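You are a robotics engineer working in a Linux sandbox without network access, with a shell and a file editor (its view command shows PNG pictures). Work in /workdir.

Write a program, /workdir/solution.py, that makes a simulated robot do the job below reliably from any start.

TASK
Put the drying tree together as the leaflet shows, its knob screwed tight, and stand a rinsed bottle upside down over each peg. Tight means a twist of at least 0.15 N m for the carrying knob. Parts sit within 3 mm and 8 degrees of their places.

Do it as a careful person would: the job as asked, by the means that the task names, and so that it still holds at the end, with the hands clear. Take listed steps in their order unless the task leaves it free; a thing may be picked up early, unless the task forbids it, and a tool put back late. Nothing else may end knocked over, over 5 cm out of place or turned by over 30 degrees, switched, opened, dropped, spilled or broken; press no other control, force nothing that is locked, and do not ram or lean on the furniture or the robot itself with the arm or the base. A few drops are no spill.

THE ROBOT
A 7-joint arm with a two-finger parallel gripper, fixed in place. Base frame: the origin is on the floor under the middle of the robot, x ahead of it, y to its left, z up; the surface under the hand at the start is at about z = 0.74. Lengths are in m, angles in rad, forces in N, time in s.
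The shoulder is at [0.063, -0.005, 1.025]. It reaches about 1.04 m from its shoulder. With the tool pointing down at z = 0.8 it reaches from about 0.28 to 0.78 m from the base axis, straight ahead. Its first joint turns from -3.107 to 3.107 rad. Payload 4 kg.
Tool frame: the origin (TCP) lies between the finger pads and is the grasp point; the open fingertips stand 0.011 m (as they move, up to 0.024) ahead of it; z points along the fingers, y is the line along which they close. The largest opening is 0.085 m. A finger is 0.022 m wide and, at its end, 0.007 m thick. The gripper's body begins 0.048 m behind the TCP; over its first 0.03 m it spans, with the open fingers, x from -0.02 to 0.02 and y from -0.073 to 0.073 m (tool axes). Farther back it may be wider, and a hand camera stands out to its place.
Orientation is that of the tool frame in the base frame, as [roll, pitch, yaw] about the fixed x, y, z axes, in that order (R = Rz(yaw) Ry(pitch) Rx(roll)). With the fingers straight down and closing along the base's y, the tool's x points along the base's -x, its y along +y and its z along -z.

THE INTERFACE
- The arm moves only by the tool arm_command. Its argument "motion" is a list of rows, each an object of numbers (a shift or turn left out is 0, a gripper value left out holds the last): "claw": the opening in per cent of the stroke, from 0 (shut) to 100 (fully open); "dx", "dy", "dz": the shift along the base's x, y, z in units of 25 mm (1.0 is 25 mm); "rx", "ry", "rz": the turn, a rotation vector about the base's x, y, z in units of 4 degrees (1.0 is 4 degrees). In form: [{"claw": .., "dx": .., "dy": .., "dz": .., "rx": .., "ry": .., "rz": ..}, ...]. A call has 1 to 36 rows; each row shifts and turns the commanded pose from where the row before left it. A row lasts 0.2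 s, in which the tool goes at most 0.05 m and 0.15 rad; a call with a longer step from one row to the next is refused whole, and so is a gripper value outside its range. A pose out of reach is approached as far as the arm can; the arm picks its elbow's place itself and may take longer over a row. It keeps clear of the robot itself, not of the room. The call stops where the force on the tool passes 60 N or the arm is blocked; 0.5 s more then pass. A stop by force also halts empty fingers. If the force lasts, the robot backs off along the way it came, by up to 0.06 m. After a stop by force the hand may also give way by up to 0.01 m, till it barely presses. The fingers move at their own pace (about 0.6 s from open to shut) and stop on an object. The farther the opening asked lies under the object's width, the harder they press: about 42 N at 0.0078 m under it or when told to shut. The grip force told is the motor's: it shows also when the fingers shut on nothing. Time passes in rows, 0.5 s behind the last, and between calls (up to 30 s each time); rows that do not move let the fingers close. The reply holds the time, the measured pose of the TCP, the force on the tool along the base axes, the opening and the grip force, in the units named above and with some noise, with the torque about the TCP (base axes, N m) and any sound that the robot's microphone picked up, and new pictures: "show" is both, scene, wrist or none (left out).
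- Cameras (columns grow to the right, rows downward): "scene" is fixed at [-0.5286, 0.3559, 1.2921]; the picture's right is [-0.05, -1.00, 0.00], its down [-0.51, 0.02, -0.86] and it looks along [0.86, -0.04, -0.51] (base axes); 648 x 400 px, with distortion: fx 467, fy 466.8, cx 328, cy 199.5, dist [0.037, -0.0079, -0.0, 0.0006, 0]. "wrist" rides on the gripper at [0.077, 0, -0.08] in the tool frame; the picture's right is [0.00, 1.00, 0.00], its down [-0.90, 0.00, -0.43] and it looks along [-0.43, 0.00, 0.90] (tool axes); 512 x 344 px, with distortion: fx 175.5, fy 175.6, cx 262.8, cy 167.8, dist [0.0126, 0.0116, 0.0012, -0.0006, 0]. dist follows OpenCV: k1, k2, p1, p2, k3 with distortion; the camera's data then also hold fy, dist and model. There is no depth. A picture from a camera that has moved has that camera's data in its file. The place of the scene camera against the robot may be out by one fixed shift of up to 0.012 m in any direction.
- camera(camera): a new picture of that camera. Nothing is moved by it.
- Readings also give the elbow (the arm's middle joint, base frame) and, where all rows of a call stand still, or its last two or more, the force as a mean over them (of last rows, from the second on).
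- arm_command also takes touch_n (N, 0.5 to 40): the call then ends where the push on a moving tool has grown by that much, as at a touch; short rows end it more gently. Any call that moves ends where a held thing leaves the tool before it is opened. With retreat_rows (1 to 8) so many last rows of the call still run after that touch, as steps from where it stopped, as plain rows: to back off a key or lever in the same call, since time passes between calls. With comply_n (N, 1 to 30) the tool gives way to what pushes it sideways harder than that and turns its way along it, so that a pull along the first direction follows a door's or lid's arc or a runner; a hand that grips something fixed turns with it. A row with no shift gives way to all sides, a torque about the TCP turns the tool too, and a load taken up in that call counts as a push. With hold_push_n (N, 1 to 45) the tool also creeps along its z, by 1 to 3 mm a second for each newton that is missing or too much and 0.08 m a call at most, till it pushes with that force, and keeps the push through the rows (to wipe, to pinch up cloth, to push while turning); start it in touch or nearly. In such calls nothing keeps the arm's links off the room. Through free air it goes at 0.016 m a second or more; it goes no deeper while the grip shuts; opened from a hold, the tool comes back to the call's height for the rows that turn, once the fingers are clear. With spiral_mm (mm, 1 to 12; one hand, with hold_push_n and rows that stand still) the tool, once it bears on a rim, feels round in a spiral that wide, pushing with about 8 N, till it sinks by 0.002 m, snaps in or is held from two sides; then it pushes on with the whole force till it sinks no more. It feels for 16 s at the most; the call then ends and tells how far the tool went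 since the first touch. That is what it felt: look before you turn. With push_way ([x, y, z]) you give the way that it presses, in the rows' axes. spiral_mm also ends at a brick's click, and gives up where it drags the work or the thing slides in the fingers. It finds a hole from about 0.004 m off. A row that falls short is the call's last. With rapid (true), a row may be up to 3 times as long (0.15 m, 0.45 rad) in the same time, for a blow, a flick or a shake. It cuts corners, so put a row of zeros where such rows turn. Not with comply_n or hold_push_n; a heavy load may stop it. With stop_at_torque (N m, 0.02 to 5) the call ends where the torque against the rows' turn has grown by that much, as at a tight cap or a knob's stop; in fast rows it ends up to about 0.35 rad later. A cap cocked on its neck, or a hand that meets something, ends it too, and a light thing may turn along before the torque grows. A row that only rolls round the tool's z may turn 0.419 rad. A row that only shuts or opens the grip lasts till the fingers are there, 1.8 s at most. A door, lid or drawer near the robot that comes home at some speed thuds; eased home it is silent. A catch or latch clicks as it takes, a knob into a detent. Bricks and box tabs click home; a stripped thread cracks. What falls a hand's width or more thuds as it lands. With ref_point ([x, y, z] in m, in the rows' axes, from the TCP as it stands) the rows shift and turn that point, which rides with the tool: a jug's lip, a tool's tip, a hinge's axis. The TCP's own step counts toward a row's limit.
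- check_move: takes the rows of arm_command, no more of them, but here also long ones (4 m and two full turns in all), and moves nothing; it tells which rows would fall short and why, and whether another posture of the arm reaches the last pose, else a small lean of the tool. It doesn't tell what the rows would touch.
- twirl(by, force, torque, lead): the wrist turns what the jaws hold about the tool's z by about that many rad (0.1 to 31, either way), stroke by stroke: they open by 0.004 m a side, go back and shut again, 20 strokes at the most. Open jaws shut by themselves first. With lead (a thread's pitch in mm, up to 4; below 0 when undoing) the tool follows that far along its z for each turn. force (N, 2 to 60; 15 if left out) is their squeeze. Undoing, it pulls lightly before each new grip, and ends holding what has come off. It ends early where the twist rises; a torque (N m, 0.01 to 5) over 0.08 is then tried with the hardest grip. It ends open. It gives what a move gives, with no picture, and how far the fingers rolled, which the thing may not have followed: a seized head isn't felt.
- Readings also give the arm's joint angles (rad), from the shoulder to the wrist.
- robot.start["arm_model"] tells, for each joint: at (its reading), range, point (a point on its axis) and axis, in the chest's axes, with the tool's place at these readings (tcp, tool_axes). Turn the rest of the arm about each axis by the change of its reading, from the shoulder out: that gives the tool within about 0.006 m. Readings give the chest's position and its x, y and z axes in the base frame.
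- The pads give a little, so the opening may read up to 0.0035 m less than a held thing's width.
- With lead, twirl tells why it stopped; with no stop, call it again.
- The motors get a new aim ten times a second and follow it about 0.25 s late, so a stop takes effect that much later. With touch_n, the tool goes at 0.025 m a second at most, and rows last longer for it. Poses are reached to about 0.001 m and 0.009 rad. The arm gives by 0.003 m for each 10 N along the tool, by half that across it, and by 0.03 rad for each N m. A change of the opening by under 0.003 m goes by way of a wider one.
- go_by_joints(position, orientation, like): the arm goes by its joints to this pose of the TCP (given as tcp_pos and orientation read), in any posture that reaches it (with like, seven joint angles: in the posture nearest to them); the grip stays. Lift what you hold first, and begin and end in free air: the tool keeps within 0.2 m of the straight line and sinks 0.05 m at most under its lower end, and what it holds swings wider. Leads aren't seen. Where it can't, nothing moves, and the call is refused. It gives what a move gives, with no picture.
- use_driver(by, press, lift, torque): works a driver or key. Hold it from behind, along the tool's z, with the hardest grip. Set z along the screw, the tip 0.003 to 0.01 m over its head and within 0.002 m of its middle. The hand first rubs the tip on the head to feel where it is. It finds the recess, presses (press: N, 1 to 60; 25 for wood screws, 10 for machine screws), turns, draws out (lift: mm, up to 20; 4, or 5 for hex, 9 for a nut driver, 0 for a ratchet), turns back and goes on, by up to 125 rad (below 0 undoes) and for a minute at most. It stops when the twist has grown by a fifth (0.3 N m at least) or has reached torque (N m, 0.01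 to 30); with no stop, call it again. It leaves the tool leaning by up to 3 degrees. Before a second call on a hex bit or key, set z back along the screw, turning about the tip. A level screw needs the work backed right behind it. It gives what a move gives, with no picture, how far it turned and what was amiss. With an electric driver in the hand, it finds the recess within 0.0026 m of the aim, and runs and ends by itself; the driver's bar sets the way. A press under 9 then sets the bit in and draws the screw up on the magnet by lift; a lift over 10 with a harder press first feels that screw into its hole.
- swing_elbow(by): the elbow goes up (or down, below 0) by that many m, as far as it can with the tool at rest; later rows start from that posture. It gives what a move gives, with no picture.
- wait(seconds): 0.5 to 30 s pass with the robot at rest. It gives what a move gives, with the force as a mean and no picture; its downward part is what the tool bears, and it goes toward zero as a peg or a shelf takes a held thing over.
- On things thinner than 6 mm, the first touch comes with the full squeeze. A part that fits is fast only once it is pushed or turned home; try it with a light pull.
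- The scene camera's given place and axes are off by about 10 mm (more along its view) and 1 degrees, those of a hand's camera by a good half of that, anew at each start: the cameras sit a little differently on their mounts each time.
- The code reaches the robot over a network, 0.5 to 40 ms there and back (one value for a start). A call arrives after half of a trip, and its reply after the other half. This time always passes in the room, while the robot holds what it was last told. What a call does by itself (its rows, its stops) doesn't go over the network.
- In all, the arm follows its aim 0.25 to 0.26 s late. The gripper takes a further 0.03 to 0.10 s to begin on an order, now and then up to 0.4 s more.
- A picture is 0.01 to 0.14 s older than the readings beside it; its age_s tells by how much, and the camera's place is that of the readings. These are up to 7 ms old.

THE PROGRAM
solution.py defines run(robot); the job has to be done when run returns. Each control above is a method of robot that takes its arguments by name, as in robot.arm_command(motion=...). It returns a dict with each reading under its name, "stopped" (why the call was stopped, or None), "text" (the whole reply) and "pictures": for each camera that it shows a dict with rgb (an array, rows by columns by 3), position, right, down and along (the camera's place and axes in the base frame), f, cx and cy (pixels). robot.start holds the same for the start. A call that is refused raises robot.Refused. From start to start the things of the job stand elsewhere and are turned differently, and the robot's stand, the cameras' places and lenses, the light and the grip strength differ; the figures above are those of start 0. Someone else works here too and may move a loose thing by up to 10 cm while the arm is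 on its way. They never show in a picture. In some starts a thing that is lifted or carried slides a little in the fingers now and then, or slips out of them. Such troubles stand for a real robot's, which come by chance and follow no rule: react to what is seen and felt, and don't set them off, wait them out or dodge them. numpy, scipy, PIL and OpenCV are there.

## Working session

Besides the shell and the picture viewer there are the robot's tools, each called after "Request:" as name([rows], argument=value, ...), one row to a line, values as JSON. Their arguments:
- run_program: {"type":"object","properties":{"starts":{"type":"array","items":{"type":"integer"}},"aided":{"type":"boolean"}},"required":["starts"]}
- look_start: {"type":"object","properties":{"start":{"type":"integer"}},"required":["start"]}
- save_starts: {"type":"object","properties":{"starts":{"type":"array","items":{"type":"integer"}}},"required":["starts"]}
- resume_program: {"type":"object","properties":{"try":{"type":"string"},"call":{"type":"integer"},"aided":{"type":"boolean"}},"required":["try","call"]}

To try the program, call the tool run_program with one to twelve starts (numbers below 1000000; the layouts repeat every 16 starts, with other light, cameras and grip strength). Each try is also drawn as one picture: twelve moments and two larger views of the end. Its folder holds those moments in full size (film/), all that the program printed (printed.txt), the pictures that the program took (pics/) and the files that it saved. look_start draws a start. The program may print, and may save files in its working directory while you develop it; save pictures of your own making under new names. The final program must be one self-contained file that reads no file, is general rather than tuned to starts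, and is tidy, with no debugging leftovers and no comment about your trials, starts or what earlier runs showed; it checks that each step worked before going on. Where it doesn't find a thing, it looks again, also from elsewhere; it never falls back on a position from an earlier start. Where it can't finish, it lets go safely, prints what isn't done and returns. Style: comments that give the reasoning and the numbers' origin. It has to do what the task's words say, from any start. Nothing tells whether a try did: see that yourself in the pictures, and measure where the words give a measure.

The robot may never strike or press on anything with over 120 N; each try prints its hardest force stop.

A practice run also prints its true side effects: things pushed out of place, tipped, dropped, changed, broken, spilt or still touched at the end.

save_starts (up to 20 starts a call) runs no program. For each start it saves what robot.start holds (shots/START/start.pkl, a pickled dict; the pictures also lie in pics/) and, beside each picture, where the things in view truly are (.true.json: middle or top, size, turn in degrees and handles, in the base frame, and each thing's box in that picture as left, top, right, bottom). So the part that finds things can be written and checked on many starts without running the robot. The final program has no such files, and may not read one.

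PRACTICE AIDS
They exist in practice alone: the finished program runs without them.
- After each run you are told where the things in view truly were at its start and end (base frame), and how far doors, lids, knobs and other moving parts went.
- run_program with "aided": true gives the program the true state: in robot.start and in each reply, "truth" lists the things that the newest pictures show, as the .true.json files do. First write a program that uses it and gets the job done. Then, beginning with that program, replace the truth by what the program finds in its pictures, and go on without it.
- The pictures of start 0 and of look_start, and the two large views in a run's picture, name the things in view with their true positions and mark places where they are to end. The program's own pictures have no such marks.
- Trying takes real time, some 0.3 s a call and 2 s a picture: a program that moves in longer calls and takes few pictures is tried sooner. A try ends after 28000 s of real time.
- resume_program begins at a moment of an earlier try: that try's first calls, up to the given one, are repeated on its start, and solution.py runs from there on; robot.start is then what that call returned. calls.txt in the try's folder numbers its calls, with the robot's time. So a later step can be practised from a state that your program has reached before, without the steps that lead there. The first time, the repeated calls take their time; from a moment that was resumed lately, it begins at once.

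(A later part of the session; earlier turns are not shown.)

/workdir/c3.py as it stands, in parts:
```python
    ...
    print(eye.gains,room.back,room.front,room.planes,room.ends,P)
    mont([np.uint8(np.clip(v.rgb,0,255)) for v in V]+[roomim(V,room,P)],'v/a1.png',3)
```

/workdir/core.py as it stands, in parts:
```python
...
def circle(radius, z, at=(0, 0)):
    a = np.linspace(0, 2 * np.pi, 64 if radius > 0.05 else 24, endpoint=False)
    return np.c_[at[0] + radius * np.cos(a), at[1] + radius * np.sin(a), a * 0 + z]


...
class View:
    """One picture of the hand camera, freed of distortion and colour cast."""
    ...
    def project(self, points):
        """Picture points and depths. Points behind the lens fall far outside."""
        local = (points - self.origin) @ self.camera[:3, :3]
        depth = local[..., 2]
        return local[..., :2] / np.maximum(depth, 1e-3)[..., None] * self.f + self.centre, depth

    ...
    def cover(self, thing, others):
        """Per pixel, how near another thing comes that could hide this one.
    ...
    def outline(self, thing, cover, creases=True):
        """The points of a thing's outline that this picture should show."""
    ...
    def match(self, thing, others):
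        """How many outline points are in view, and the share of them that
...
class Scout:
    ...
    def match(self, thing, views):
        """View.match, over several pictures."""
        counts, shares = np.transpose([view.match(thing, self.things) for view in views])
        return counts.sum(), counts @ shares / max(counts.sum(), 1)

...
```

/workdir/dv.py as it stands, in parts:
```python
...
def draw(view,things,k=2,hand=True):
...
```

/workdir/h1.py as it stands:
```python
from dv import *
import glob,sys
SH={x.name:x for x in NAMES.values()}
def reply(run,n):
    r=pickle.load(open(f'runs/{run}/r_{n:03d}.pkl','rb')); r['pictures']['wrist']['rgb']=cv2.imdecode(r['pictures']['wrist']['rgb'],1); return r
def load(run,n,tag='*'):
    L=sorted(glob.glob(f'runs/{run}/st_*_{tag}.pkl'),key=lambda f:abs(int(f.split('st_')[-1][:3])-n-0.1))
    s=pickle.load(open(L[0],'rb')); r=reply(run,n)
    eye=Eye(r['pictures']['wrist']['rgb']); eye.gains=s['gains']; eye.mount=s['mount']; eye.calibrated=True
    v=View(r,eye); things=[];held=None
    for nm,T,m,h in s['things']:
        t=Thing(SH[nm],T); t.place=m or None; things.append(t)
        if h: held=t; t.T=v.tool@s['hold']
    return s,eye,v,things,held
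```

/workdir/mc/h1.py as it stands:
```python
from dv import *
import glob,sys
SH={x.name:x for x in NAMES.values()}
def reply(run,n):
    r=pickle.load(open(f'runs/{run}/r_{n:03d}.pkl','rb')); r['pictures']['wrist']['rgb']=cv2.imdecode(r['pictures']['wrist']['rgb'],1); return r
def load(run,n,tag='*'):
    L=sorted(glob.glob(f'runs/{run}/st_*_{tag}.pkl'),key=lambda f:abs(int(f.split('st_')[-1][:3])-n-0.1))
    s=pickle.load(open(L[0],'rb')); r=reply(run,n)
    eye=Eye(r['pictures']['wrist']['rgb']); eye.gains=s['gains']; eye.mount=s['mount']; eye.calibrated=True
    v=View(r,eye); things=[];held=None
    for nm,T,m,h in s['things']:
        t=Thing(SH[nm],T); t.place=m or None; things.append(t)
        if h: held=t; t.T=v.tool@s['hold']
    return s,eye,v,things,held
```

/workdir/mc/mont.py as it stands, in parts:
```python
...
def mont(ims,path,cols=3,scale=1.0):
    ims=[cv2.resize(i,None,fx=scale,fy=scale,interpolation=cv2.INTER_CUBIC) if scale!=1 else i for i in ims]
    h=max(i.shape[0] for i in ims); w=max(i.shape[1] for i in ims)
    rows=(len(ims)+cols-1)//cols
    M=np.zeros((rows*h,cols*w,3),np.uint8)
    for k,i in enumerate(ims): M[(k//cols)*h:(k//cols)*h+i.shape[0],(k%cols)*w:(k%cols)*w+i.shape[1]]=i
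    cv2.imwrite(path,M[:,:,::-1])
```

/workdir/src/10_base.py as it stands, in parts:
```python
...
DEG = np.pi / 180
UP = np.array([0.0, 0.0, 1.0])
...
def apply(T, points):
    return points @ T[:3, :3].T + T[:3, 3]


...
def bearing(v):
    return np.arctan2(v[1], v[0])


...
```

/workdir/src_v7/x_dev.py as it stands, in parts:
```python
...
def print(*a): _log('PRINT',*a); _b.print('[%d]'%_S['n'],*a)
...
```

View /workdir/runs/030_start500024/film.png

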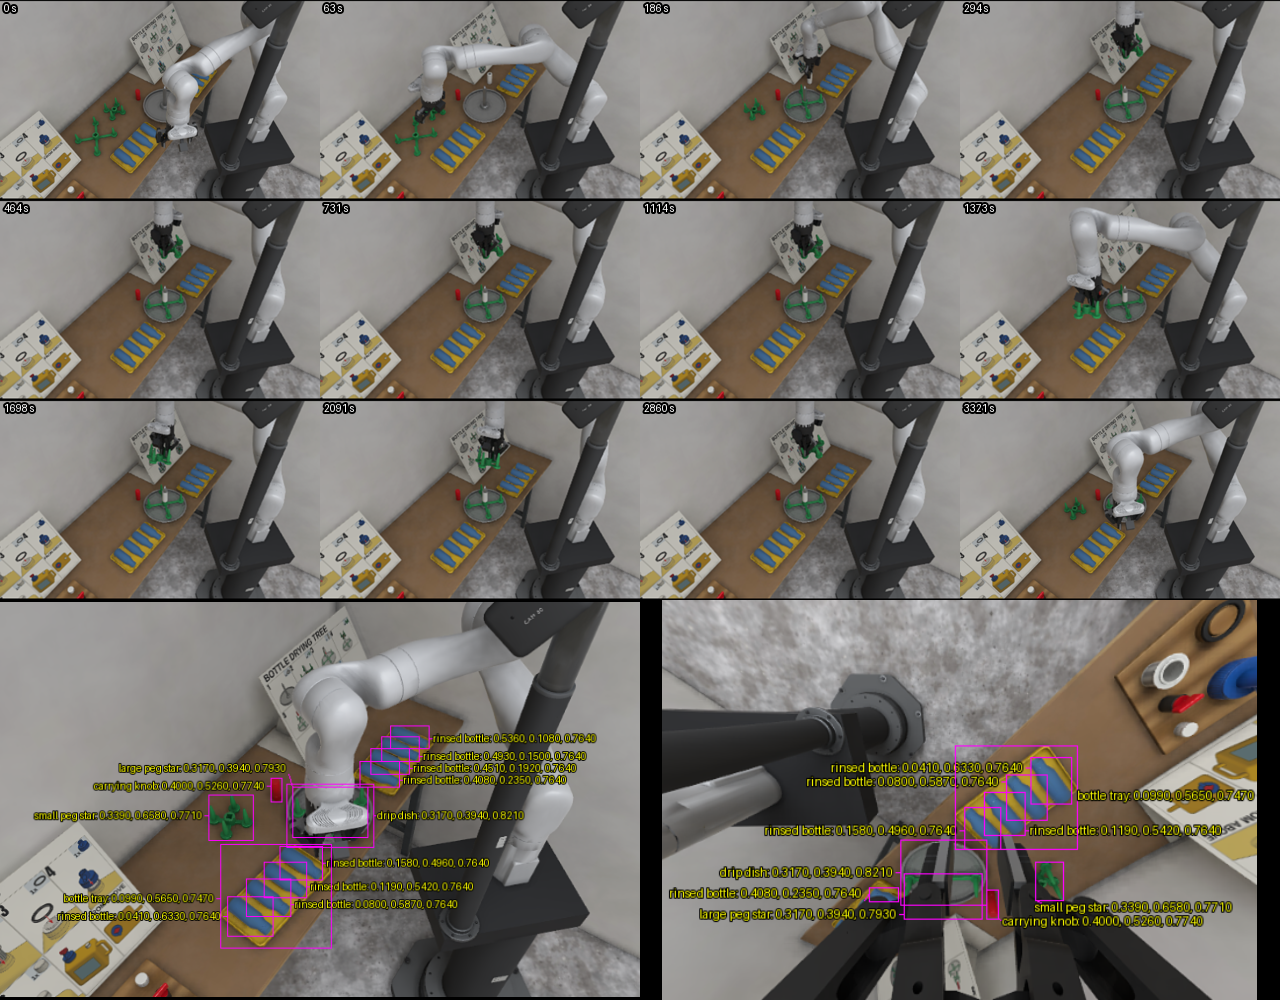

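```bash
cd /workdir && cat src/30_eye.py; head -52 runs/030_start500024/log.txt | cut -c1-200
```

```text
# --------------------------------------------------------------------------
# Seeing. Everything is measured with the hand camera, by laying the outline
# of a part's model over the edges in one or more pictures.
# --------------------------------------------------------------------------

# Weights of red, green and blue in which a paint may be brighter than what
# lies round it. Bare steel mirrors the room, and white in shade is darker than
# the dish, so their edges may go either way. White is redder than a bottle.
CONTRAST = {"green": [(-1, 1, 0)], "blue": [(-1, 0, 1)], "red": [(1, -1, 0)],
            "grey": [(-0.7, 0, 1)], "dark": [(0, -1, 0)], "steel": [(0, 1, 0), (0, -1, 0)],
            "white": [(-0.3, 0, 1), (0.3, 0, -1), (1, 0, -1)]}
# Edge points lie 2 px apart and are good to about 0.3 px, but neighbours err
# alike. This figure weighs them against what is known beforehand.
EDGE_NOISE = 1.2
FREE = 1.0  # spread of a coordinate that is not known beforehand

# Points on an outline (base axes), the outward normals there (picture axes)
# and the paint of each.
Outline = namedtuple("Outline", "points normals paints")


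def tool_pose(reply):
    T = pose(reply["tcp_pos"])
    T[:3, :3] = Rotation.from_euler("xyz", reply["orientation"]).as_matrix()
    return T


def fill(image, corners, value):
    """Paint the convex hull of these picture points."""
    hull = cv2.convexHull(np.round(np.clip(corners, -4000, 4000) * 8).astype(np.int32))
    cv2.fillConvexPoly(image, hull, value, cv2.LINE_8, 3)


def pick(image, q, outside=0):
    """The pixels of an image at picture points q."""
    col, row = np.round(np.clip(q, -1, 10000)).astype(int).T
    inside = (col >= 0) & (col < image.shape[1]) & (row >= 0) & (row < image.shape[0])
    values = np.full(len(q), outside, image.dtype)
    values[inside] = image[row[inside], col[inside]]
    return values


def white_gains(rgb):
    """Gains that take out the colour cast. The black hand, which is the
    darkest tenth of a picture, gives them roughly; then walls, floor and paper
    can be told from wood, which is two thirds redder, and give them closely."""
    pixels = rgb.reshape(-1, 3).astype(float) + 1
    grey = pixels[pixels.sum(1) <= np.percentile(pixels.sum(1), 10)]
    for _ in range(4):
        gains = 1 / np.median(grey / grey.mean(1, keepdims=True), axis=0)
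        top, low = (pixels * gains).max(1), (pixels * gains).min(1)
        chosen = (top < 1.22 * low) & (low > 60) & (pixels.max(1) < 245)
        if chosen.sum() > 2000:
            grey = pixels[chosen]
    return gains


class View:
    """One picture of the hand camera, freed of distortion and colour cast."""

    def __init__(self, reply, eye):
        picture = reply["pictures"]["wrist"]
        self.eye, self.tool, self.width = eye, tool_pose(reply), reply["gripper_width"]
        self.given = pose(picture["position"])
        self.given[:3, :3] = np.array([picture[k] for k in ("right", "down", "along")]).T
        self.f = np.array([picture["f"], picture.get("fy", picture["f"])])
        self.centre = np.array([picture["cx"], picture["cy"]])
        K = np.eye(3)
        K[[0, 1], [0, 1]], K[:2, 2] = self.f, self.centre
        rows, cols = picture["rgb"].shape[:2]
        x, y = cv2.initUndistortRectifyMap(K, np.array(picture.get("dist", np.zeros(5))), None,
                                           K, (cols, rows), cv2.CV_32FC1)
        # Overexposed pixels have no cast; the cap keeps them white.
        rgb = np.minimum(picture["rgb"] * eye.gains, 255 * eye.gains.min()).astype(np.float32)
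        self.rgb = cv2.remap(rgb, x, y, cv2.INTER_CUBIC, borderMode=cv2.BORDER_REPLICATE)
        self.framed = (x > 3) & (x < cols - 4) & (y > 3) & (y < rows - 4)
        r, g, b = np.moveaxis(np.maximum(cv2.GaussianBlur(self.rgb, (0, 0), 0.7), 0) + 4, 2, 0)
        # Ratios of the channels, so that light and shade matter little.
        even = abs(2 * g - r - b) < 0.25 * g
        self.masks = {
            "green": (g > 1.25 * r) & (g > 1.08 * b) & (g > 22),
            "blue": (b > 1.3 * r) & (b > 1.08 * g) & (b > 45),
            # Glare turns red into pink, which is bluer than wood.
            "red": ((r > 1.9 * g) & (r > 1.7 * b) | (r > 1.15 * g) & (b > g) & (r > b)) & (r > 35),
            "white": (r < 1.22 * b) & (b < 1.3 * r) & even & (g > 55),
            "wood": (r > 1.13 * g) & (r < 1.6 * g) & (g > 1.08 * b) & (g < 1.7 * b) & (r > 45),
        }
        # What may lie just inside a part's outline: anything that stands on the
        # dish, and white that the wood's light has tinted by up to a third.
        self.insides = {**self.masks, "grey": ~self.masks["wood"],
                        "white": (r < 1.33 * b) & (b < 1.3 * r) & even & (g > 55)}
        self.guessed = {}
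        self.behind_load = np.zeros_like(self.framed)
        self.place()

    def place(self):
        """Apply the camera's mounting error, and mask what the hand hides."""
        self.camera = self.given @ self.eye.mount
        self.origin = self.camera[:3, 3]
        hand = np.zeros(self.framed.shape, np.uint8)
        for box in hand_boxes(self.width):
            fill(hand, self.project(apply(self.tool, box))[0], 1)
        # Until the mount is known, the hand may be some 15 px from there.
        margin = 5 if self.eye.calibrated else 31
        self.open = self.framed & (cv2.dilate(hand, np.ones((margin, margin))) == 0)

    def project(self, points):
        """Picture points and depths. Points behind the lens fall far outside."""
        local = (points - self.origin) @ self.camera[:3, :3]
        depth = local[..., 2]
        return local[..., :2] / np.maximum(depth, 1e-3)[..., None] * self.f + self.centre, depth

    def cut(self, paint, xs, ys, height):
        """A paint's mask as seen on a level plane, and where that is in view."""
        grid = np.stack(np.broadcast_arrays(xs[None], ys[:, None], TABLE + height), -1)
        q = np.clip(self.project(grid)[0], -9, 9999).astype(np.float32)
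        seen = cv2.remap(np.uint8(self.open & ~self.behind_load), q, None, cv2.INTER_NEAREST) > 0
        return cv2.remap(self.masks[paint].astype(np.float32), q, None, cv2.INTER_LINEAR), seen

    def cover(self, thing, others):
        """Per pixel, how near another thing comes that could hide this one.
        Against the same paint no edge shows, so that counts as hiding too."""
        pieces = []
        for other in others:
            for solid in other.shape.solids if other is not thing else ():
                q, depth = self.project(apply(other.T, solid.points))
                if solid.paint != "grey" and depth.min() > 0.01:
                    pieces.append((0.0 if solid.paint == thing.shape.paint else depth.min(), q))
        nearest = np.full(self.open.shape, 9.0, np.float32)
        for depth, q in sorted(pieces, key=lambda piece: -piece[0]):
            fill(nearest, q, float(depth))
        return cv2.erode(nearest, np.ones((5, 5)))

    def outline(self, thing, cover, creases=True):
        """The points of a thing's outline that this picture should show."""
        lines, own = [], {}
        for solid in thing.shape.solids:
            points = apply(thing.T, solid.points)
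            q, depth = self.project(points)
            if depth.min() > 0.01 and solid.paint in (thing.shape.paint, creases and "dark"):
                fill(own.setdefault(solid.paint, np.zeros(cover.shape, np.uint8)), q, 1)
                hull = cv2.convexHull(q.astype(np.float32), returnPoints=False)[:, 0]
                lines.append((points[np.r_[hull, hull[0]]], solid.paint, True))
        for crease in thing.shape.creases if creases else ():
            points = apply(thing.T, crease.points)
            sight = self.origin - points.mean(0)
            facing = np.array(crease.faces) @ thing.T[:3, :3].T @ sight / norm(sight)
            if facing.min() > 0.12 and self.project(points)[1].min() > 0.01:
                lines.append((points, crease.paint, False))
        found = [(np.zeros((0, 3)), np.zeros((0, 2)), np.zeros(0, str))]
        for points, paint, is_hull in lines:
            q = self.project(points)[0]
            sides = np.diff(q, axis=0)
            lengths = norm(sides) + 1e-9
            ends = np.r_[0, np.cumsum(lengths)]
            along = np.arange(1, min(ends[-1], 4000), 2.0)
            k = np.searchsorted(ends, along) - 1
            part = (along - ends[k]) / lengths[k]
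            samples = points[k] + part[:, None] * (points[k + 1] - points[k])
            normals = sides[k, ::-1] * (1, -1) / lengths[k, None]
            at, depth = self.project(samples)
            normals[np.sum(normals * (at - q[:-1].mean(0)), 1) < -0.1] *= -1
            keep = pick(self.open, at) & (pick(cover, at) > depth)
            if is_hull:
                keep &= pick(own[paint], at + 2 * normals) == 0
            else:  # corners are rounded by the blur
                keep &= np.minimum(part, 1 - part) * lengths[k] > 1.5
            found.append((samples[keep], normals[keep], np.full(keep.sum(), paint)))
        return Outline(*map(np.concatenate, zip(*found)))

    def edges(self, outline, reach):
        """How far along its normal each point's edge lies (px; NaN: none)."""
        step = 0.25 if reach < 5 else 0.5
        offsets = np.arange(-reach - 2, reach + 2.01, step)
        at = self.project(outline.points)[0]
        probes = at[:, None] + offsets[None, :, None] * outline.normals[:, None]
        fall = np.zeros(probes.shape[:2])
        for paint in set(outline.paints):
            rows = outline.paints == paint
            profile = cv2.remap(self.rgb, np.float32(probes[rows]), None, cv2.INTER_LINEAR,
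                                borderMode=cv2.BORDER_REPLICATE)
            slope = -gaussian_filter1d(profile, 2.5, axis=1, order=1) / step
            fall[rows] = np.max(slope @ np.transpose(CONTRAST[paint]), axis=2)
        before, here, after = fall[:, :-2], fall[:, 1:-1], fall[:, 2:]
        inner = offsets[1:-1]
        # The steepest fall wins, a near one sooner than a far one. Grain
        # alone stays under about 3 grey levels per pixel.
        peak = (here >= before) & (here >= after) & (here > 4) & (abs(inner) <= reach)
        best = np.argmax(peak * here * np.exp(-0.5 * (inner / reach) ** 2), axis=1)
        rows = np.arange(len(best))
        a, b, c = before[rows, best], here[rows, best], after[rows, best]
        fine = 0.5 * (a - c) / np.minimum(a - 2 * b + c, -1e-6)
        return np.where(peak[rows, best], inner[best] + step * np.clip(fine, -1, 1), np.nan)

    def slopes(self, outline):
        """Change of each point's place along its normal (px) per m of shift."""
        at, depth = self.project(outline.points)
        n = outline.normals
        local = np.c_[n * self.f, -np.sum(n * (at - self.centre), 1)] / depth[:, None]
        return local @ self.camera[:3, :3].T

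    def match(self, thing, others):
        """How many outline points are in view, and the share of them that
        have an edge within 1.3 px, with the right paint inside it."""
        line = self.outline(thing, self.cover(thing, others), creases=False)
        if len(line.points) == 0:
            return 0, 0.0
        at, mask = self.project(line.points)[0], self.insides[thing.shape.paint]
        painted = pick(mask, at - 1.5 * line.normals) | pick(mask, at - 3 * line.normals)
        return len(at), float(np.mean(painted & (abs(self.edges(line, 3)) < 1.3)))

    def closeness(self, thing, others):
        """A finer measure, from 0 to 1, of how well the outline lies on edges."""
        miss = self.edges(self.outline(thing, self.cover(thing, others), creases=False), 3)
        return np.nansum(np.exp(-miss ** 2)) / max(len(miss), 1)

    def guesses(self, shape):
        """Rough poses (score, pose) of such parts, the best first."""
        if shape.name not in self.guessed:
            found = [guess for rest in shape.rests for guess in self.footprints(shape, *rest)]
            self.guessed[shape.name] = sorted(found, key=lambda guess: -guess[0])
        return self.guessed[shape.name]

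    def footprints(self, shape, tilt, height, cuts):
        """Where level cuts show the footprint of a part that rests so. Beyond
        55 degrees from straight down the cuts are too smeared."""
        cell, span = 0.003, 1.43 * (self.origin[2] - TABLE)
        xs, ys = (np.arange(c - span, c + span, cell) for c in self.origin[:2])
        masks, seen = zip(*(self.cut(shape.paint, xs, ys, z) for z in cuts))
        # What is not in view counts neither for nor much against.
        image = np.float32(np.where(np.all(seen, 0), np.min(masks, 0), 0.35))
        if image.max() < 0.9:
            return []
        lying = 0 < tilt < np.pi
        period = 360 if lying else 90 if shape.paint == "green" else 1
        poses, best, which = [], np.zeros_like(image), np.zeros(image.shape, int)
        for angle in np.arange(0, period, 10 if lying else 5) * DEG:
            T = yawed(angle) @ pose(UP * height, (0, tilt, 0))
            poses.append(shifted(T, -Thing(shape, T).middle() * (1, 1, 0)))
            score = cv2.filter2D(image, -1, footprint(shape, poses[-1], cell),
                                 borderType=cv2.BORDER_REPLICATE)
            which[score > best] = len(poses) - 1
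            best = np.maximum(best, score)
        tops = (best > 0.42) & (best == cv2.dilate(best, np.ones((9, 9))))
        return [(best[row, col], shifted(poses[which[row, col]], (xs[col], ys[row], TABLE)))
                for row, col in np.argwhere(tops)]


def footprint(shape, T, cell):
    """A template of a part's outline from above: positive inside, negative in
    a 9 mm band round it, so that a perfect match scores 1."""
    pieces = [apply(T, solid.points)[:, :2] / cell for solid in shape.solids]
    half = int(abs(np.concatenate(pieces)).max() + 0.012 / cell)
    inside = np.zeros((2 * half + 1, 2 * half + 1), np.uint8)
    for piece in pieces:
        fill(inside, piece + half, 1)
    distance = cv2.distanceTransform(1 - inside, cv2.DIST_L2, 3) * cell
    band = (distance > 0.003) & (distance <= 0.012)
    return np.float32(inside / inside.sum() - band / band.sum())


class Eye:
    """The hand camera, with what is known of its error."""

    def __init__(self, first_picture):
        self.gains = white_gains(first_picture)
        self.mount = np.eye(4)  # true camera pose in the given one
        self.calibrated = False

    def fit(self, sightings, others, reaches=(6, 4, 2, 2), mount=False, creases=True):
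        """Move things until their outlines lie on the pictures' edges.

        sightings lists (thing, views, spread), where spread says how well the
        present pose is known: six figures, shift and turn in base axes, or a
        6 x 6 covariance. With mount, the camera's mounting error is fitted too.
        Edges are sought within fewer and fewer pixels, as reaches lists."""
        views = {view for _, seen_in, _ in sightings for view in seen_in}
        priors = [thing.T for thing, _, _ in sightings]
        covers = {(thing, view): view.cover(thing, others)
                  for thing, seen_in, _ in sightings for view in seen_in}
        size = 6 * len(sightings) + 6
        for reach in reaches:
            stiffness, pull = np.zeros((size, size)), np.zeros(size)
            rows, misses = [], []
            for i, (thing, seen_in, spread) in enumerate(sightings):
                block = slice(6 * i, 6 * i + 6)
                known = inverse(spread if np.ndim(spread) == 2 else np.diag(np.square(spread)))
                pull[block] = known @ difference(thing.T, priors[i])
                stiffness[block, block] = known
                if thing.shape.turns == 0 or not creases and thing.shape.paint != "green":
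                    spin = np.r_[0, 0, 0, thing.T[:3, 2]]  # shows in no outline
                    stiffness[block, block] += 1e7 * np.outer(spin, spin)
                for view in seen_in:
                    line = view.outline(thing, covers[thing, view], creases)
                    miss = view.edges(line, reach)
                    g = view.slopes(line)
                    J = np.zeros((len(g), size))
                    J[:, block] = np.c_[g, np.cross(line.points - thing.T[:3, 3], g)]
                    if mount:
                        axes = view.camera[:3, :3]
                        J[:, -6:] = -np.c_[g @ axes, np.cross(line.points - view.origin, g) @ axes]
                    rows.append(J[~np.isnan(miss)])
                    misses.append(miss[~np.isnan(miss)])
            # The task puts the mounting error at some 6 mm and 0.6 degrees.
            known = np.diag(np.repeat([0.008, 0.012], 3) ** -2.0)
            stiffness[-6:, -6:] = known
            pull[-6:] = known @ difference(self.mount, np.eye(4))
            J, miss = np.concatenate(rows), np.concatenate(misses)
            step = np.zeros(size)
            for _ in range(5):  # reweighting, so that stray edges count little
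                weight = 1 / (1 + ((miss - J @ step) / (reach / 4)) ** 2) / EDGE_NOISE ** 2
                step = np.linalg.solve(stiffness + J.T @ (J * weight[:, None]),
                                       pull + J.T @ (weight * miss))
            for i, (thing, _, _) in enumerate(sightings):
                thing.T = nudged(thing.T, step[6 * i:6 * i + 6])
            if mount:
                self.mount = self.mount @ pose(step[-6:-3], step[-3:])
                for view in views:
                    view.place()

    def fit_turn(self, things, views, others):
        """Find how a round part's square post or bore is turned, along with
        what sits on it: try the whole quarter turn about the first thing's
        axis, and take the angle at which most lines meet an edge."""
        covers = {(thing, view): view.cover(thing, others) for thing in things for view in views}
        starts = [thing.T for thing in things]

        def turn(angle):
            for thing, T in zip(things, starts):
                thing.T = starts[0] @ yawed(angle) @ inverse(starts[0]) @ T

        def score(angle):
            turn(angle)
            miss = np.concatenate([view.edges(view.outline(thing, cover), 2)
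                                   for (thing, view), cover in covers.items()])
            return np.nansum(np.exp(-(miss / 0.8) ** 2)) - 0.5 * len(miss)

        turn(max(np.arange(-45, 45, 3) * DEG, key=score))
  1 1s arm_c claw100   d [0. 0. 0.] z269.3 F [0.13, -0.02, -0.31] w84.9 
  2 2s arm_c  pic  d [0. 0. 0.] z269.3 F [0.14, -0.06, 0.09] w84.9 
  3 4s arm_c    d [ 0.  -0.3 80. ] res [ 0.  -0.3 -0.7  0.1 -0.  -0. ] z349.3 F [-0.8, -0.1, -0.5] w84.9 
  4 7s arm_c    d [312.1 -47.2   0.1] res [ 1.9  0.8 -0.6 -0.1  0.   0.1] z349.4 F [1.0, -0.2, -1.1] w84.9 
  5 8s arm_c  pic  d [-0.2  0.   0. ] z349.4 F [0.31, 0.01, -0.06] w84.9 
  6 12s arm_c    d [-4.2 -0.6  0.1] res [-2.5  0.2 -0.5  0.3  0.3 -0.3] z349.5 F [-0.3, 0.2, -0.7] w84.9 
  7 13s arm_c  pic  d [ 0.8  0.2 -0.4] z349.1 F [-0.28, -0.18, -0.25] w84.9 
  8 17s arm_c    d [ 1.7 -0.3  2.3] res [ 0.   0.1  1.4  0.  -0.2 -0.2] z351.4 F [-0.2, -0.1, -0.3] w84.9 
  9 17s arm_c  pic  d [-0.7  0.6  0.1] z351.5 F [0.35, 0.24, 0.19] w84.9 
  10 22s go_by    d [105.4  28.9  -1.4] q [0.95, 0.27, -0.05, 1.44, 0.07, 1.18, -0.23] z350.1 F [-0.4, -0.2, -0.3] w84.9 
  11 23s arm_c  pic  d [-0.1  0.  -0.1] z350.0 F [0.13, -0.22, -0.23] w84.9 
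  12 26s go_by    d [ 211.1 -208.8   -0.5] q [0.31, 0.37, -0.01, 1.29, -0.12, 1.25, 0.49] z349.5 F [0.0, 1.0, 0.1] w84.9 
  13 27s arm_c  pic  d [-0.4  0.5  0.3] z349.8 F [-0.21, 0.21, -0.3] w84.9 
  14 32s go_by    d [-238.8  188.6 -150.1] q [0.95, 0.48, -0.05, 1.59, 0.03, 1.07, 1.55] z199.7 F [0.8, -0.2, -0.2] w84.9 
  15 32s arm_c  pic  d [ 0.5 -0.2  0.3] z200.0 F [-0.05, -0.21, -0.02] w84.9 
  16 37s go_by    d [ 0.6 -0.5 -0.2] q [0.98, 0.48, -0.0, 1.59, -0.0, 1.08, 0.4] z199.8 F [1.1, 0.1, 0.6] w84.9 
  17 37s arm_c  pic  d [-0.5  0.  -0.1] z199.7 F [-0.27, 0.12, 0.17] w84.9 
  18 42s go_by    d [0.  0.5 0. ] q [0.97, 0.47, -0.01, 1.6, 0.0, 1.07, -0.78] z199.7 F [0.6, -0.6, 0.1] w84.9 
  19 42s arm_c  pic  d [ 0.   0.  -0.2] z199.5 F [0.17, 0.17, 0.23] w84.9 
  20 46s go_by    d [ 0.2 -0.4  0.4] q [0.99, 0.47, 0.01, 1.6, -0.01, 1.07, -1.94] z199.9 F [-0.2, -0.8, 0.0] w84.9 
  21 47s arm_c  pic  d [0.1 0.  0. ] z199.9 F [-0.42, -0.05, 0.07] w84.9 
  22 54s go_by    d [ 170.  -112.7   79.4] q [0.5, 0.34, -0.04, 1.57, -0.06, 0.99, 0.27] z279.3 F [-0.9, 0.4, 0.7] w84.9 
  23 55s arm_c  pic  d [0.  0.1 0. ] z279.3 F [0.17, -0.34, 0.3] w84.9 
  24 59s go_by    d [-262.9  260.6    0.7] q [1.34, 0.47, -0.01, 1.36, 0.16, 1.09, -0.61] z280.0 F [0.2, -0.2, 0.4] w84.9 
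  25 59s arm_c  pic  d [0.2 0.  0. ] z280.0 F [-0.12, 0.11, -0.35] w84.9 
DISH drip d [ 0.7 -0.6  0. ] lean 0.0/0 yaw -5.9
  26 63s go_by    d [-120.6  118.8   -0.6] q [1.58, 0.75, -0.0, 0.87, 0.2, 1.35, -0.82] z279.4 F [0.2, -0.3, -0.3] w84.9 
  27 64s arm_c  pic  d [-0.3  0.2  0.7] z280.1 F [-0.25, 0.03, 0.02] w84.9 
  28 68s go_by    d [ 348.5 -177.5   -2.4] q [0.86, 0.64, -0.04, 1.07, 0.04, 1.24, -0.1] z277.7 F [0.5, 0.2, -0.1] w84.9 
  29 71s go_by    d [ 167.4 -324.5    2.6] q [0.19, 0.52, 0.01, 1.27, -0.17, 1.14, 0.67] z280.3 F [-0.6, -0.3, 0.2] w84.9 
  30 72s arm_c  pic  d [ 0.   0.4 -0.3] z280.0 F [0.09, -0.28, 0.07] w84.9 
SEARCH missing []
SURVEY missing [] [-4.3 -5.2  1.   6.4 -1.3 -0. ]
TAKE large peg star [189.6 759.3 771. ] lean 0 real 172s
  31 103s arm_c claw32   d [0.  0.  0.1] z280.1 F [-0.26, 0.11, -0.03] w26.6 
  32 105s go_by    d [-102.1  114.9   74.4] q [0.43, 0.38, -0.01, 1.27, -0.17, 1.29, 0.66] z354.5 F [0.2, -1.0, 0.3] w26.6 
  33 109s go_by    d [-328.1  402.6 -235.4] q [1.28, 1.05, -0.05, 0.75, -0.14, 1.3, 1.36] z119.1 F [0.3, -0.8, -0.2] w26.6 
  34 110s arm_c  pic  d [ 0.2 -0.1 -1. ] z118.1 F [-0.17, 0.01, 0.12] w26.6 
  TRACK large  [ 0.7 -0.  -0.8] lean 0.2/0 yaw -0.1 501/1.00
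  SETTLE large  [ 0.7 -0.2 -0.1] lean 0.0/0 yaw 0.0 500/1.00
  36 111s arm_c    d [ 0.4 -1.1 -0.7] res [ 0.  -1.2 -0.3  0.  -0.4 -0. ] z117.4 F [0.3, -0.5, 0.3] w26.6 
  37 115s arm_c   touch d [  0.8   0.3 -81. ] res [ 0.8 -0.9 -1.3  0.1  0.2  0. ] z36.4 F [-0.2, -0.3, -0.7] w26.6 
  38 116s arm_c claw0   d [0.  0.1 0.2] z36.6 F [-0.02, 0.02, 0.05] w14.5 
  39 117s arm_c  pic  d [0. 0. 0.] z36.6 F [0.09, 0.24, -0.07] w14.5 
  40 119s arm_c    d [-0.2  0.5 81.9] res [-0.2  0.5  1.1 -0.3  0.  -0.1] z118.5 F [0.3, -0.5, -1.2] w14.5 
  SEEMING [-0.6  0.3  1.   0.1 -0.1  0.3] 0.68
PUT at [ 0.  0. 22.] slant 10 camz 0.18
  41 122s go_by    d [ 119.8 -365.9  175.1] q [0.74, 0.26, -0.01, 1.61, -0.18, 1.32, 1.84] z293.6 F [0.1, 0.0, -0.6] w14.5 
  42 123s go_by    d [ -0.6  -0.1 -60.7] q [0.73, 0.31, -0.02, 1.75, -0.18, 1.13, 1.87] z232.9 F [0.1, -0.3, 0.1] w14.5 
  43 124s arm_c  pic  d [-0.1  0.   0.6] z233.5 F [0.05, 0.28, -0.77] w14.5 
  HELD large  [ 0.7  0.6 -1.6] lean 0.6/0 yaw 0.1 600/0.89 cl 0.64/0.68 change [-0.2  0.6  1.1  0.3 -0.   0.1] 
  TREE drip d [ 0.5 -0.9  0. ] lean 0.0/0 yaw -5.9 132/1.00
```

```bash
cd /workdir && cat src/20_shapes.py
```

```text
# --------------------------------------------------------------------------
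# The parts. Their sizes were measured in close-up pictures. A part's origin
# is the middle of its underside as it stands in the finished tree, z is up,
# and x is square to its square bore.
# --------------------------------------------------------------------------

COLLAR_TOP = 0.022  # the large star rests here
POST_TOP = 0.146  # end of the square post
STUD_TOP = 0.162  # end of the threaded stud
POST_HALF, BORE_HALF = 0.0068, 0.0075  # so a bore has 0.7 mm of play each way
DISC_TOP, PEG_TOP = 0.0075, 0.062  # a bottle stands on the disc round a peg

# A convex piece: its corners, and a cylinder (ends a and b, radius r) that
# stands for it in collision checks.
Solid = namedtuple("Solid", "points paint a b r")
# A line on a part that is seen when all of its faces (normals) are.
Crease = namedtuple("Crease", "points paint faces")
# grips: points on vertical, round stretches of that width for the fingers.
# turns: in how many ways it fits round its own axis (0: any).
# rests: the ways it can lie on the bench, as (lean, height of its origin,
# heights of level cuts that show its footprint).
Shape = namedtuple("Shape", "name paint solids creases grips width turns rests")


def circle(radius, z, at=(0, 0)):
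    a = np.linspace(0, 2 * np.pi, 64 if radius > 0.05 else 24, endpoint=False)
    return np.c_[at[0] + radius * np.cos(a), at[1] + radius * np.sin(a), a * 0 + z]


def square(half, z):
    return np.array([[half, half, z], [-half, half, z], [-half, -half, z], [half, -half, z]])


def turned(paint, profile, at=(0, 0)):
    """A piece turned about a vertical axis; profile lists (radius, z)."""
    points = np.concatenate([circle(r, z, at) for r, z in profile])
    return Solid(points, paint, (*at, profile[0][1]), (*at, profile[-1][1]),
                 max(r for r, _ in profile))


def loop(points, paint, face=UP):
    return Crease(np.r_[points, points[:1]], paint, [face])


def star_shape(name, reach, hub_height, first_arm):
    solids = [turned("green", [(0.015, 0), (0.015, hub_height - 0.0005)])]
    grips = []
    for angle in first_arm + np.arange(4) * 90 * DEG:
        x, y, _ = reach * heading(angle)
        bar = np.array(list(itertools.product((0, reach), (-0.006, 0.006), (0.001, 0.0065))))
        solids += [
            Solid(apply(yawed(angle), bar), "green", (0, 0, 0.002), (x, y, 0.002), 0.0065),
            turned("green", [(0.0155, 0.002), (0.0155, DISC_TOP)], (x, y)),
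            turned("green", [(0.0075, DISC_TOP), (0.007, 0.031), (0.0055, 0.043)], (x, y)),
            turned("green", [(0.0055, 0.043), (0.0033, 0.0595), (0.002, PEG_TOP)], (x, y)),
        ]
        # A star is held by the foot of a peg. Held by the hub, the palm would
        # meet the post long before the large star is down.
        grips.append((x, y, 0.026))
    bore = [loop(square(BORE_HALF, hub_height), "dark")]
    return Shape(name, "green", solids, bore, grips, 0.015, 4, [(0, 0, [0.004])])


def dish_shape():
    foot, top = square(POST_HALF, COLLAR_TOP), square(POST_HALF, POST_TOP)
    solids = [
        turned("grey", [(0.110, 0), (0.115, 0.018)]),
        turned("steel", [(0.026, 0.007), (0.020, COLLAR_TOP - 0.001)]),
        Solid(np.r_[foot, top], "dark", (0, 0, COLLAR_TOP), (0, 0, POST_TOP), 0.0096),
        turned("steel", [(0.0037, POST_TOP), (0.0037, STUD_TOP)]),
    ]
    creases = [Crease(top[[k - 1, k]], "steel", [heading(k * 90 * DEG), UP]) for k in range(4)]
    return Shape("drip dish", "grey", solids, creases, [], 0, 4, [])


DISH = dish_shape()
# The leaflet's view from above has the small star's pegs between those of the
# large one; the bores are set so that this follows by itself.
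LARGE_STAR = star_shape("large peg star", 0.086, 0.030, 45 * DEG)
SMALL_STAR = star_shape("small peg star", 0.044, 0.025, 0.0)
SLEEVE = Shape(
    "spacer sleeve", "white", [turned("white", [(0.014, 0.0005), (0.014, 0.0695)])],
    [loop(square(BORE_HALF, 0.07), "dark"), loop(square(BORE_HALF, 0), "dark", -UP)],
    [(0, 0, 0.060)], 0.028, 4,
    [(0, 0, [0.004, 0.035, 0.066]), (90 * DEG, 0.014, [0.014])])
KNOB = Shape(
    "carrying knob", "red",
    [turned("red", [(0.013, 0), (0.013, 0.064), (0.011, 0.0685)])], [],
    [(0, 0, 0.057)], 0.026, 0,
    [(0, 0, [0.004, 0.035, 0.064]), (90 * DEG, 0.013, [0.013])])
# A bottle's origin is its mouth. Lying in a tray, its axis is 23.5 mm up.
NECK = 0.027
BOTTLE = Shape(
    "bottle", "blue",
    [turned("blue", [(0.0136, 0), (0.0133, 0.0215)]),
     turned("blue", [(0.0133, 0.0215), (0.0198, 0.038), (0.0198, 0.1065), (0.0163, 0.1104)])], [],
    [(0, 0, 0.088)], 0.040, 0,
    [(90 * DEG, 0.0235, [0.0235]), (0, 0, [0.042, 0.07, 0.10]),
     (180 * DEG, 0.110, [0.008, 0.04, 0.068])])

# The leaflet's steps 2 to 5, each with the height at which the part comes to
# rest: the collar, plus the 30 mm hub, the 70 mm sleeve and the 25 mm hub in
# turn. The knob stands on the start of its thread until it is screwed down.
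THREAD = 0.007
STACK = [(LARGE_STAR, COLLAR_TOP), (SLEEVE, 0.052), (SMALL_STAR, 0.122), (KNOB, 0.147 + THREAD)]
KIT = [(LARGE_STAR, 1), (SMALL_STAR, 1), (BOTTLE, 8), (KNOB, 1), (SLEEVE, 1)]


def length(shape):
    return shape.solids[0].a[2] + shape.solids[-1].b[2]


class Thing:
    """One part in the room, and the pose T at which it was last seen."""

    def __init__(self, shape, T):
        self.shape, self.T = shape, T
        self.place = None  # its place in the tree, once it has been put there

    def middle(self):
        return apply(self.T, UP * length(self.shape) / 2)

    def lies(self):
        return 45 * DEG < lean(self.T) < 135 * DEG

    def reversed(self):
        """Its pose if its two ends had been mistaken for each other."""
        return self.T @ pose(UP * length(self.shape), (np.pi, 0, 0))


# --------------------------------------------------------------------------
# The hand, in tool axes: from the task's figures and a side view of it.
# --------------------------------------------------------------------------

STROKE = 0.085


def fingertip(width):
    """How far the tips stand ahead of the TCP. They swing on 57 mm links,
    from 11 mm when open to about 24 mm when shut."""
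    return np.sqrt(0.057 ** 2 - (width / 2 - 0.005) ** 2) - 0.033


def hand_links(width):
    """Bars in the y-z plane: (one end, other end, half thickness, half width)."""
    h, tip = width / 2, fingertip(width)
    inner, outer = (h + 0.007, tip - 0.045), (h + 0.023, tip - 0.043)
    knuckle = (0.054 + 0.22 * h, -0.052 - 0.35 * h)
    finger = [
        ((h + 0.0035, tip - 0.0035), (h + 0.0035, tip - 0.036), 0.0035, 0.011),
        ((h + 0.008, tip - 0.016), (h + 0.009, tip - 0.040), 0.004, 0.008),
        (inner, outer, 0.007, 0.0135),
        (outer, knuckle, 0.007, 0.0135),
        (knuckle, (0.034, -0.080), 0.007, 0.007),
        (inner, (0.013, -0.075), 0.007, 0.0195),
    ]
    other = [((-a[0], a[1]), (-b[0], b[1]), t, w) for a, b, t, w in finger]
    body = [((-0.026, -0.071), (0.026, -0.071), 0.015, 0.020),
            ((-0.020, -0.095), (0.020, -0.095), 0.018, 0.037)]
    return finger + other + body


def hand_boxes(width):
    """The corners of each link."""
    boxes = []
    for a, b, t, w in hand_links(width):
        a, b = np.array(a), np.array(b)
        e = t * (b - a) / norm(b - a)
        n = np.array([-e[1], e[0]])
        boxes.append(np.array([(x, *(end + side * n)) for x in (-w, w)
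                               for end in (a - e, b + e) for side in (-1, 1)]))
    return boxes


@lru_cache
def hand_balls(width):
    """Balls (x, y, z, radius) that fill the hand and the wrist."""
    balls = []
    for a, b, t, w in hand_links(width):
        steps = int(np.ceil(norm(np.subtract(b, a)) / (2.2 * t))) + 1
        for y, z in np.linspace(a, b, steps):
            for x in np.linspace(t - w, w - t, int(np.ceil(w / t - 0.3))):
                balls.append((x, y, z, 1.15 * t))
    balls += [(0, 0, z, 0.041) for z in np.arange(-0.12, -0.27, -0.028)]
    balls += [(0, 0, -0.31, 0.062)]  # wrist joint
    balls += [(0.083, 0, -0.09, 0.024), (0.055, 0, -0.10, 0.012)]  # camera on its stalk
    balls += [(0.056, y, -0.135, 0.022) for y in (-0.028, 0, 0.028)]  # housing above it
    balls += [(-0.046, 0, z, 0.017) for z in (-0.078, -0.10)]  # plug at the back
    return np.array(balls)


def part_balls(shape):
    """Balls that fill a part, in its own axes."""
    balls = []
    for solid in shape.solids:
        a, b = np.array(solid.a), np.array(solid.b)
        inset = min(0.5, 0.8 * solid.r / norm(b - a))
        for s in np.linspace(inset, 1 - inset, int(norm(b - a) / (1.5 * solid.r)) + 1):
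            balls.append((*(a + s * (b - a)), solid.r))
    return np.array(balls)
```

```bash
cd /workdir && cat > d1.py <<'E'
from h1 import *
run=sys.argv[1]; ns=list(map(int,sys.argv[2:]))
s,eye,v,things,held=load(run,ns[0],'search')
dish=things[0]; ims=[]
for n in ns:
    r=reply(run,n); v=View(r,eye); tr=[t for t in r['truth'] if t['name']=='drip dish']
    c=v.project(apply(dish.T,UP*0.11))[0]; k=7; h=36
    x0,y0=int(c[0])-h//2-8,int(c[1])-h-8
    crop=cv2.resize(np.clip(v.rgb*1.5,0,255).astype(np.uint8)[max(y0,0):y0+2*h+10,x0:x0+h+16],None,fx=k,fy=k,interpolation=cv2.INTER_CUBIC)
    ims.append(crop.copy())
    l=v.outline(dish,v.cover(dish,things))
    for q in v.project(l.points)[0]: cv2.circle(crop,tuple(((q-(x0,max(y0,0))+.5)*k).astype(int)),1,(255,0,255),-1)
    ims.append(crop)
print(tr, bearing(dish.T[:3,0])/DEG)
mont(ims[0::2]+ims[1::2],'v/a1.png',len(ns))
E
python3 d1.py 030_start500024 15 17 19 21
```

```text
[{'name': 'drip dish', 'centre': [0.317, 0.395, 0.821], 'size': [0.23, 0.23, 0.162], 'yaw': -44.0, 'tilt': 0, 'foot_top_z': [0.74, 0.902]}] 40.06313392170583
```

View /workdir/v/a1.png

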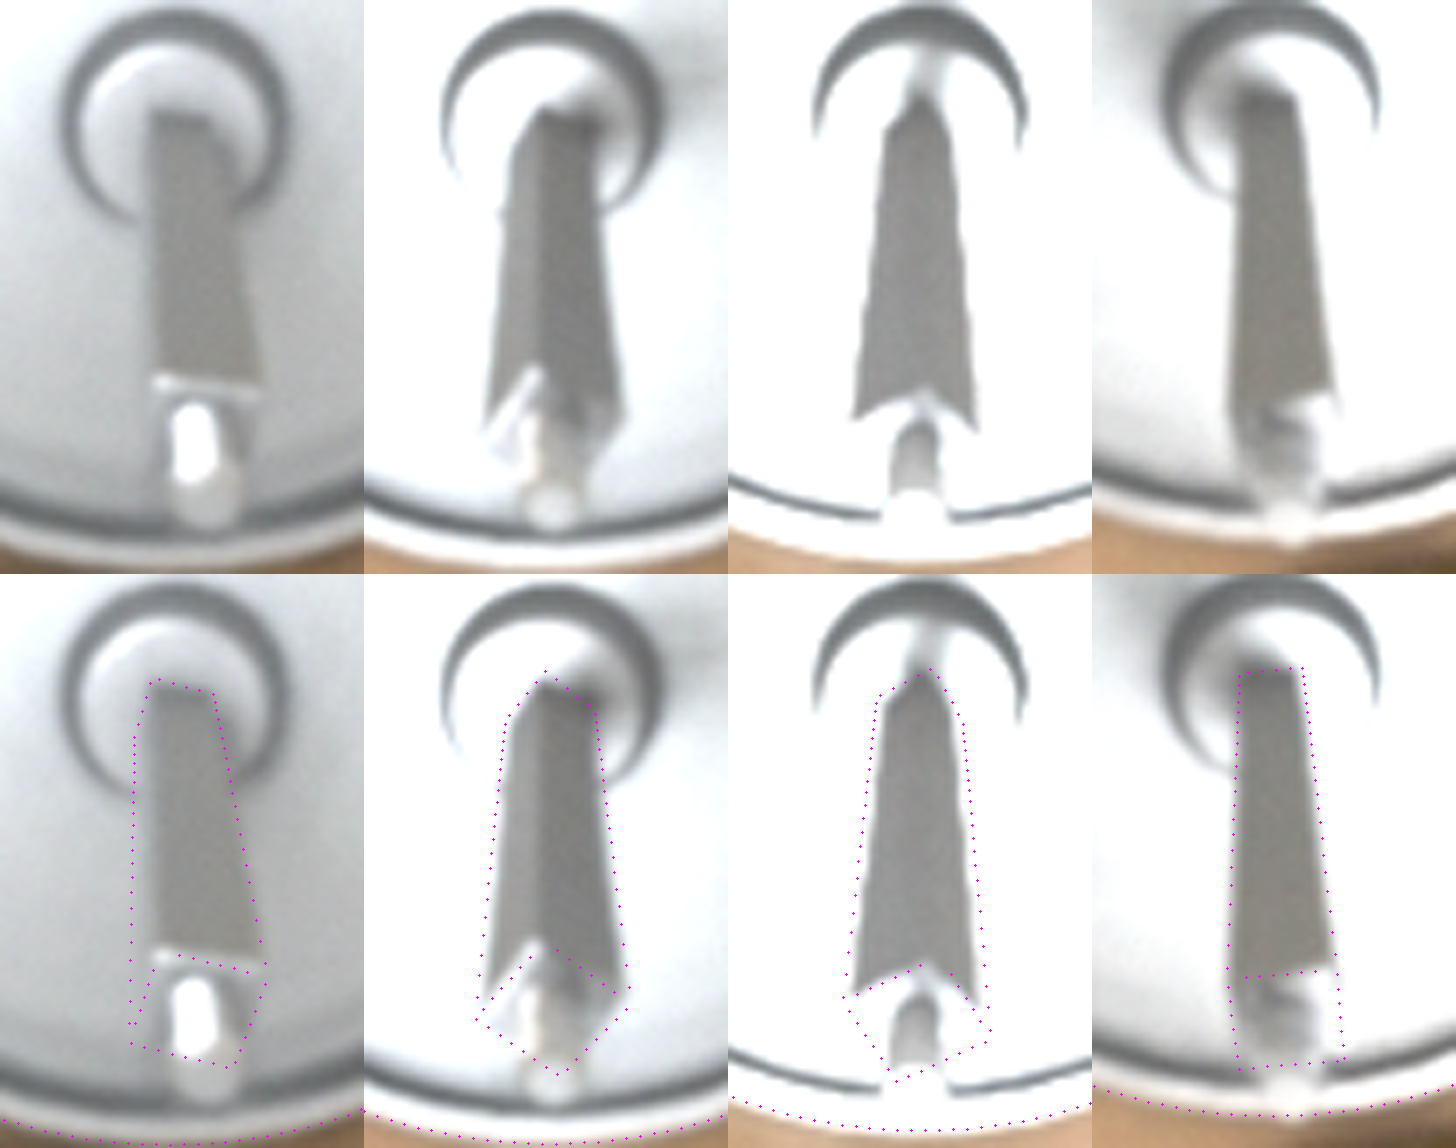

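```bash
cd /workdir && cat > d2.py <<'E'
from h1 import *
run=sys.argv[1]; ns=list(map(int,sys.argv[2:]))
ims=[]
for n in ns:
    s,eye,v,things,held=load(run,n,'held')
    print(n,v.match(things[0],things))
    ims.append(draw(v,[things[0]]+([held] if held else []),k=1.4 if 0 else 1))
mont(ims,'v/a1.png',3)
E
python3 d2.py 030_start500024 146 148 150 152 154 156; grep -H "^DISH" runs/0[12]*/log.txt runs/030*/log.txt | awk -F: '!s[$1]++' | sed 's/.*runs.//; s/.log.txt.*yaw//' | sort -k2 -g | awk '{a[NR]=$0} END{print NR; for(i=1;i<=10;i++)print a[i]; print "..."; for(i=NR-9;i<=NR;i++)print a[i]}'; ls runs | wc -l; du -sh runs
```

```text
146 (53, 0.8301886792452831)
148 (54, 0.7777777777777778)
150 (52, 0.9230769230769231)
152 (56, 0.8214285714285714)
154 (58, 0.6896551724137931)
156 (56, 0.7321428571428571)
103
030_start500024 -5.9
013_start5 -3.2
014_start5 -3.2
012_start21 -2.8
010_start1 -2.4
015_start13 -2.4
029_start500024 -2.4
016_start6 -2.3
012_start7 -2.2
011_start13 -2.0
...
012_start43 1.9
012_start16 2.4
028_start500151 2.5
029_start500063 2.5
029_start500080 2.5
028_start500098 2.7
030_start500022 2.8
028_start500140 2.9
010_start3 44.0
028_start500008 44.0
138
5.9G	runs
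```

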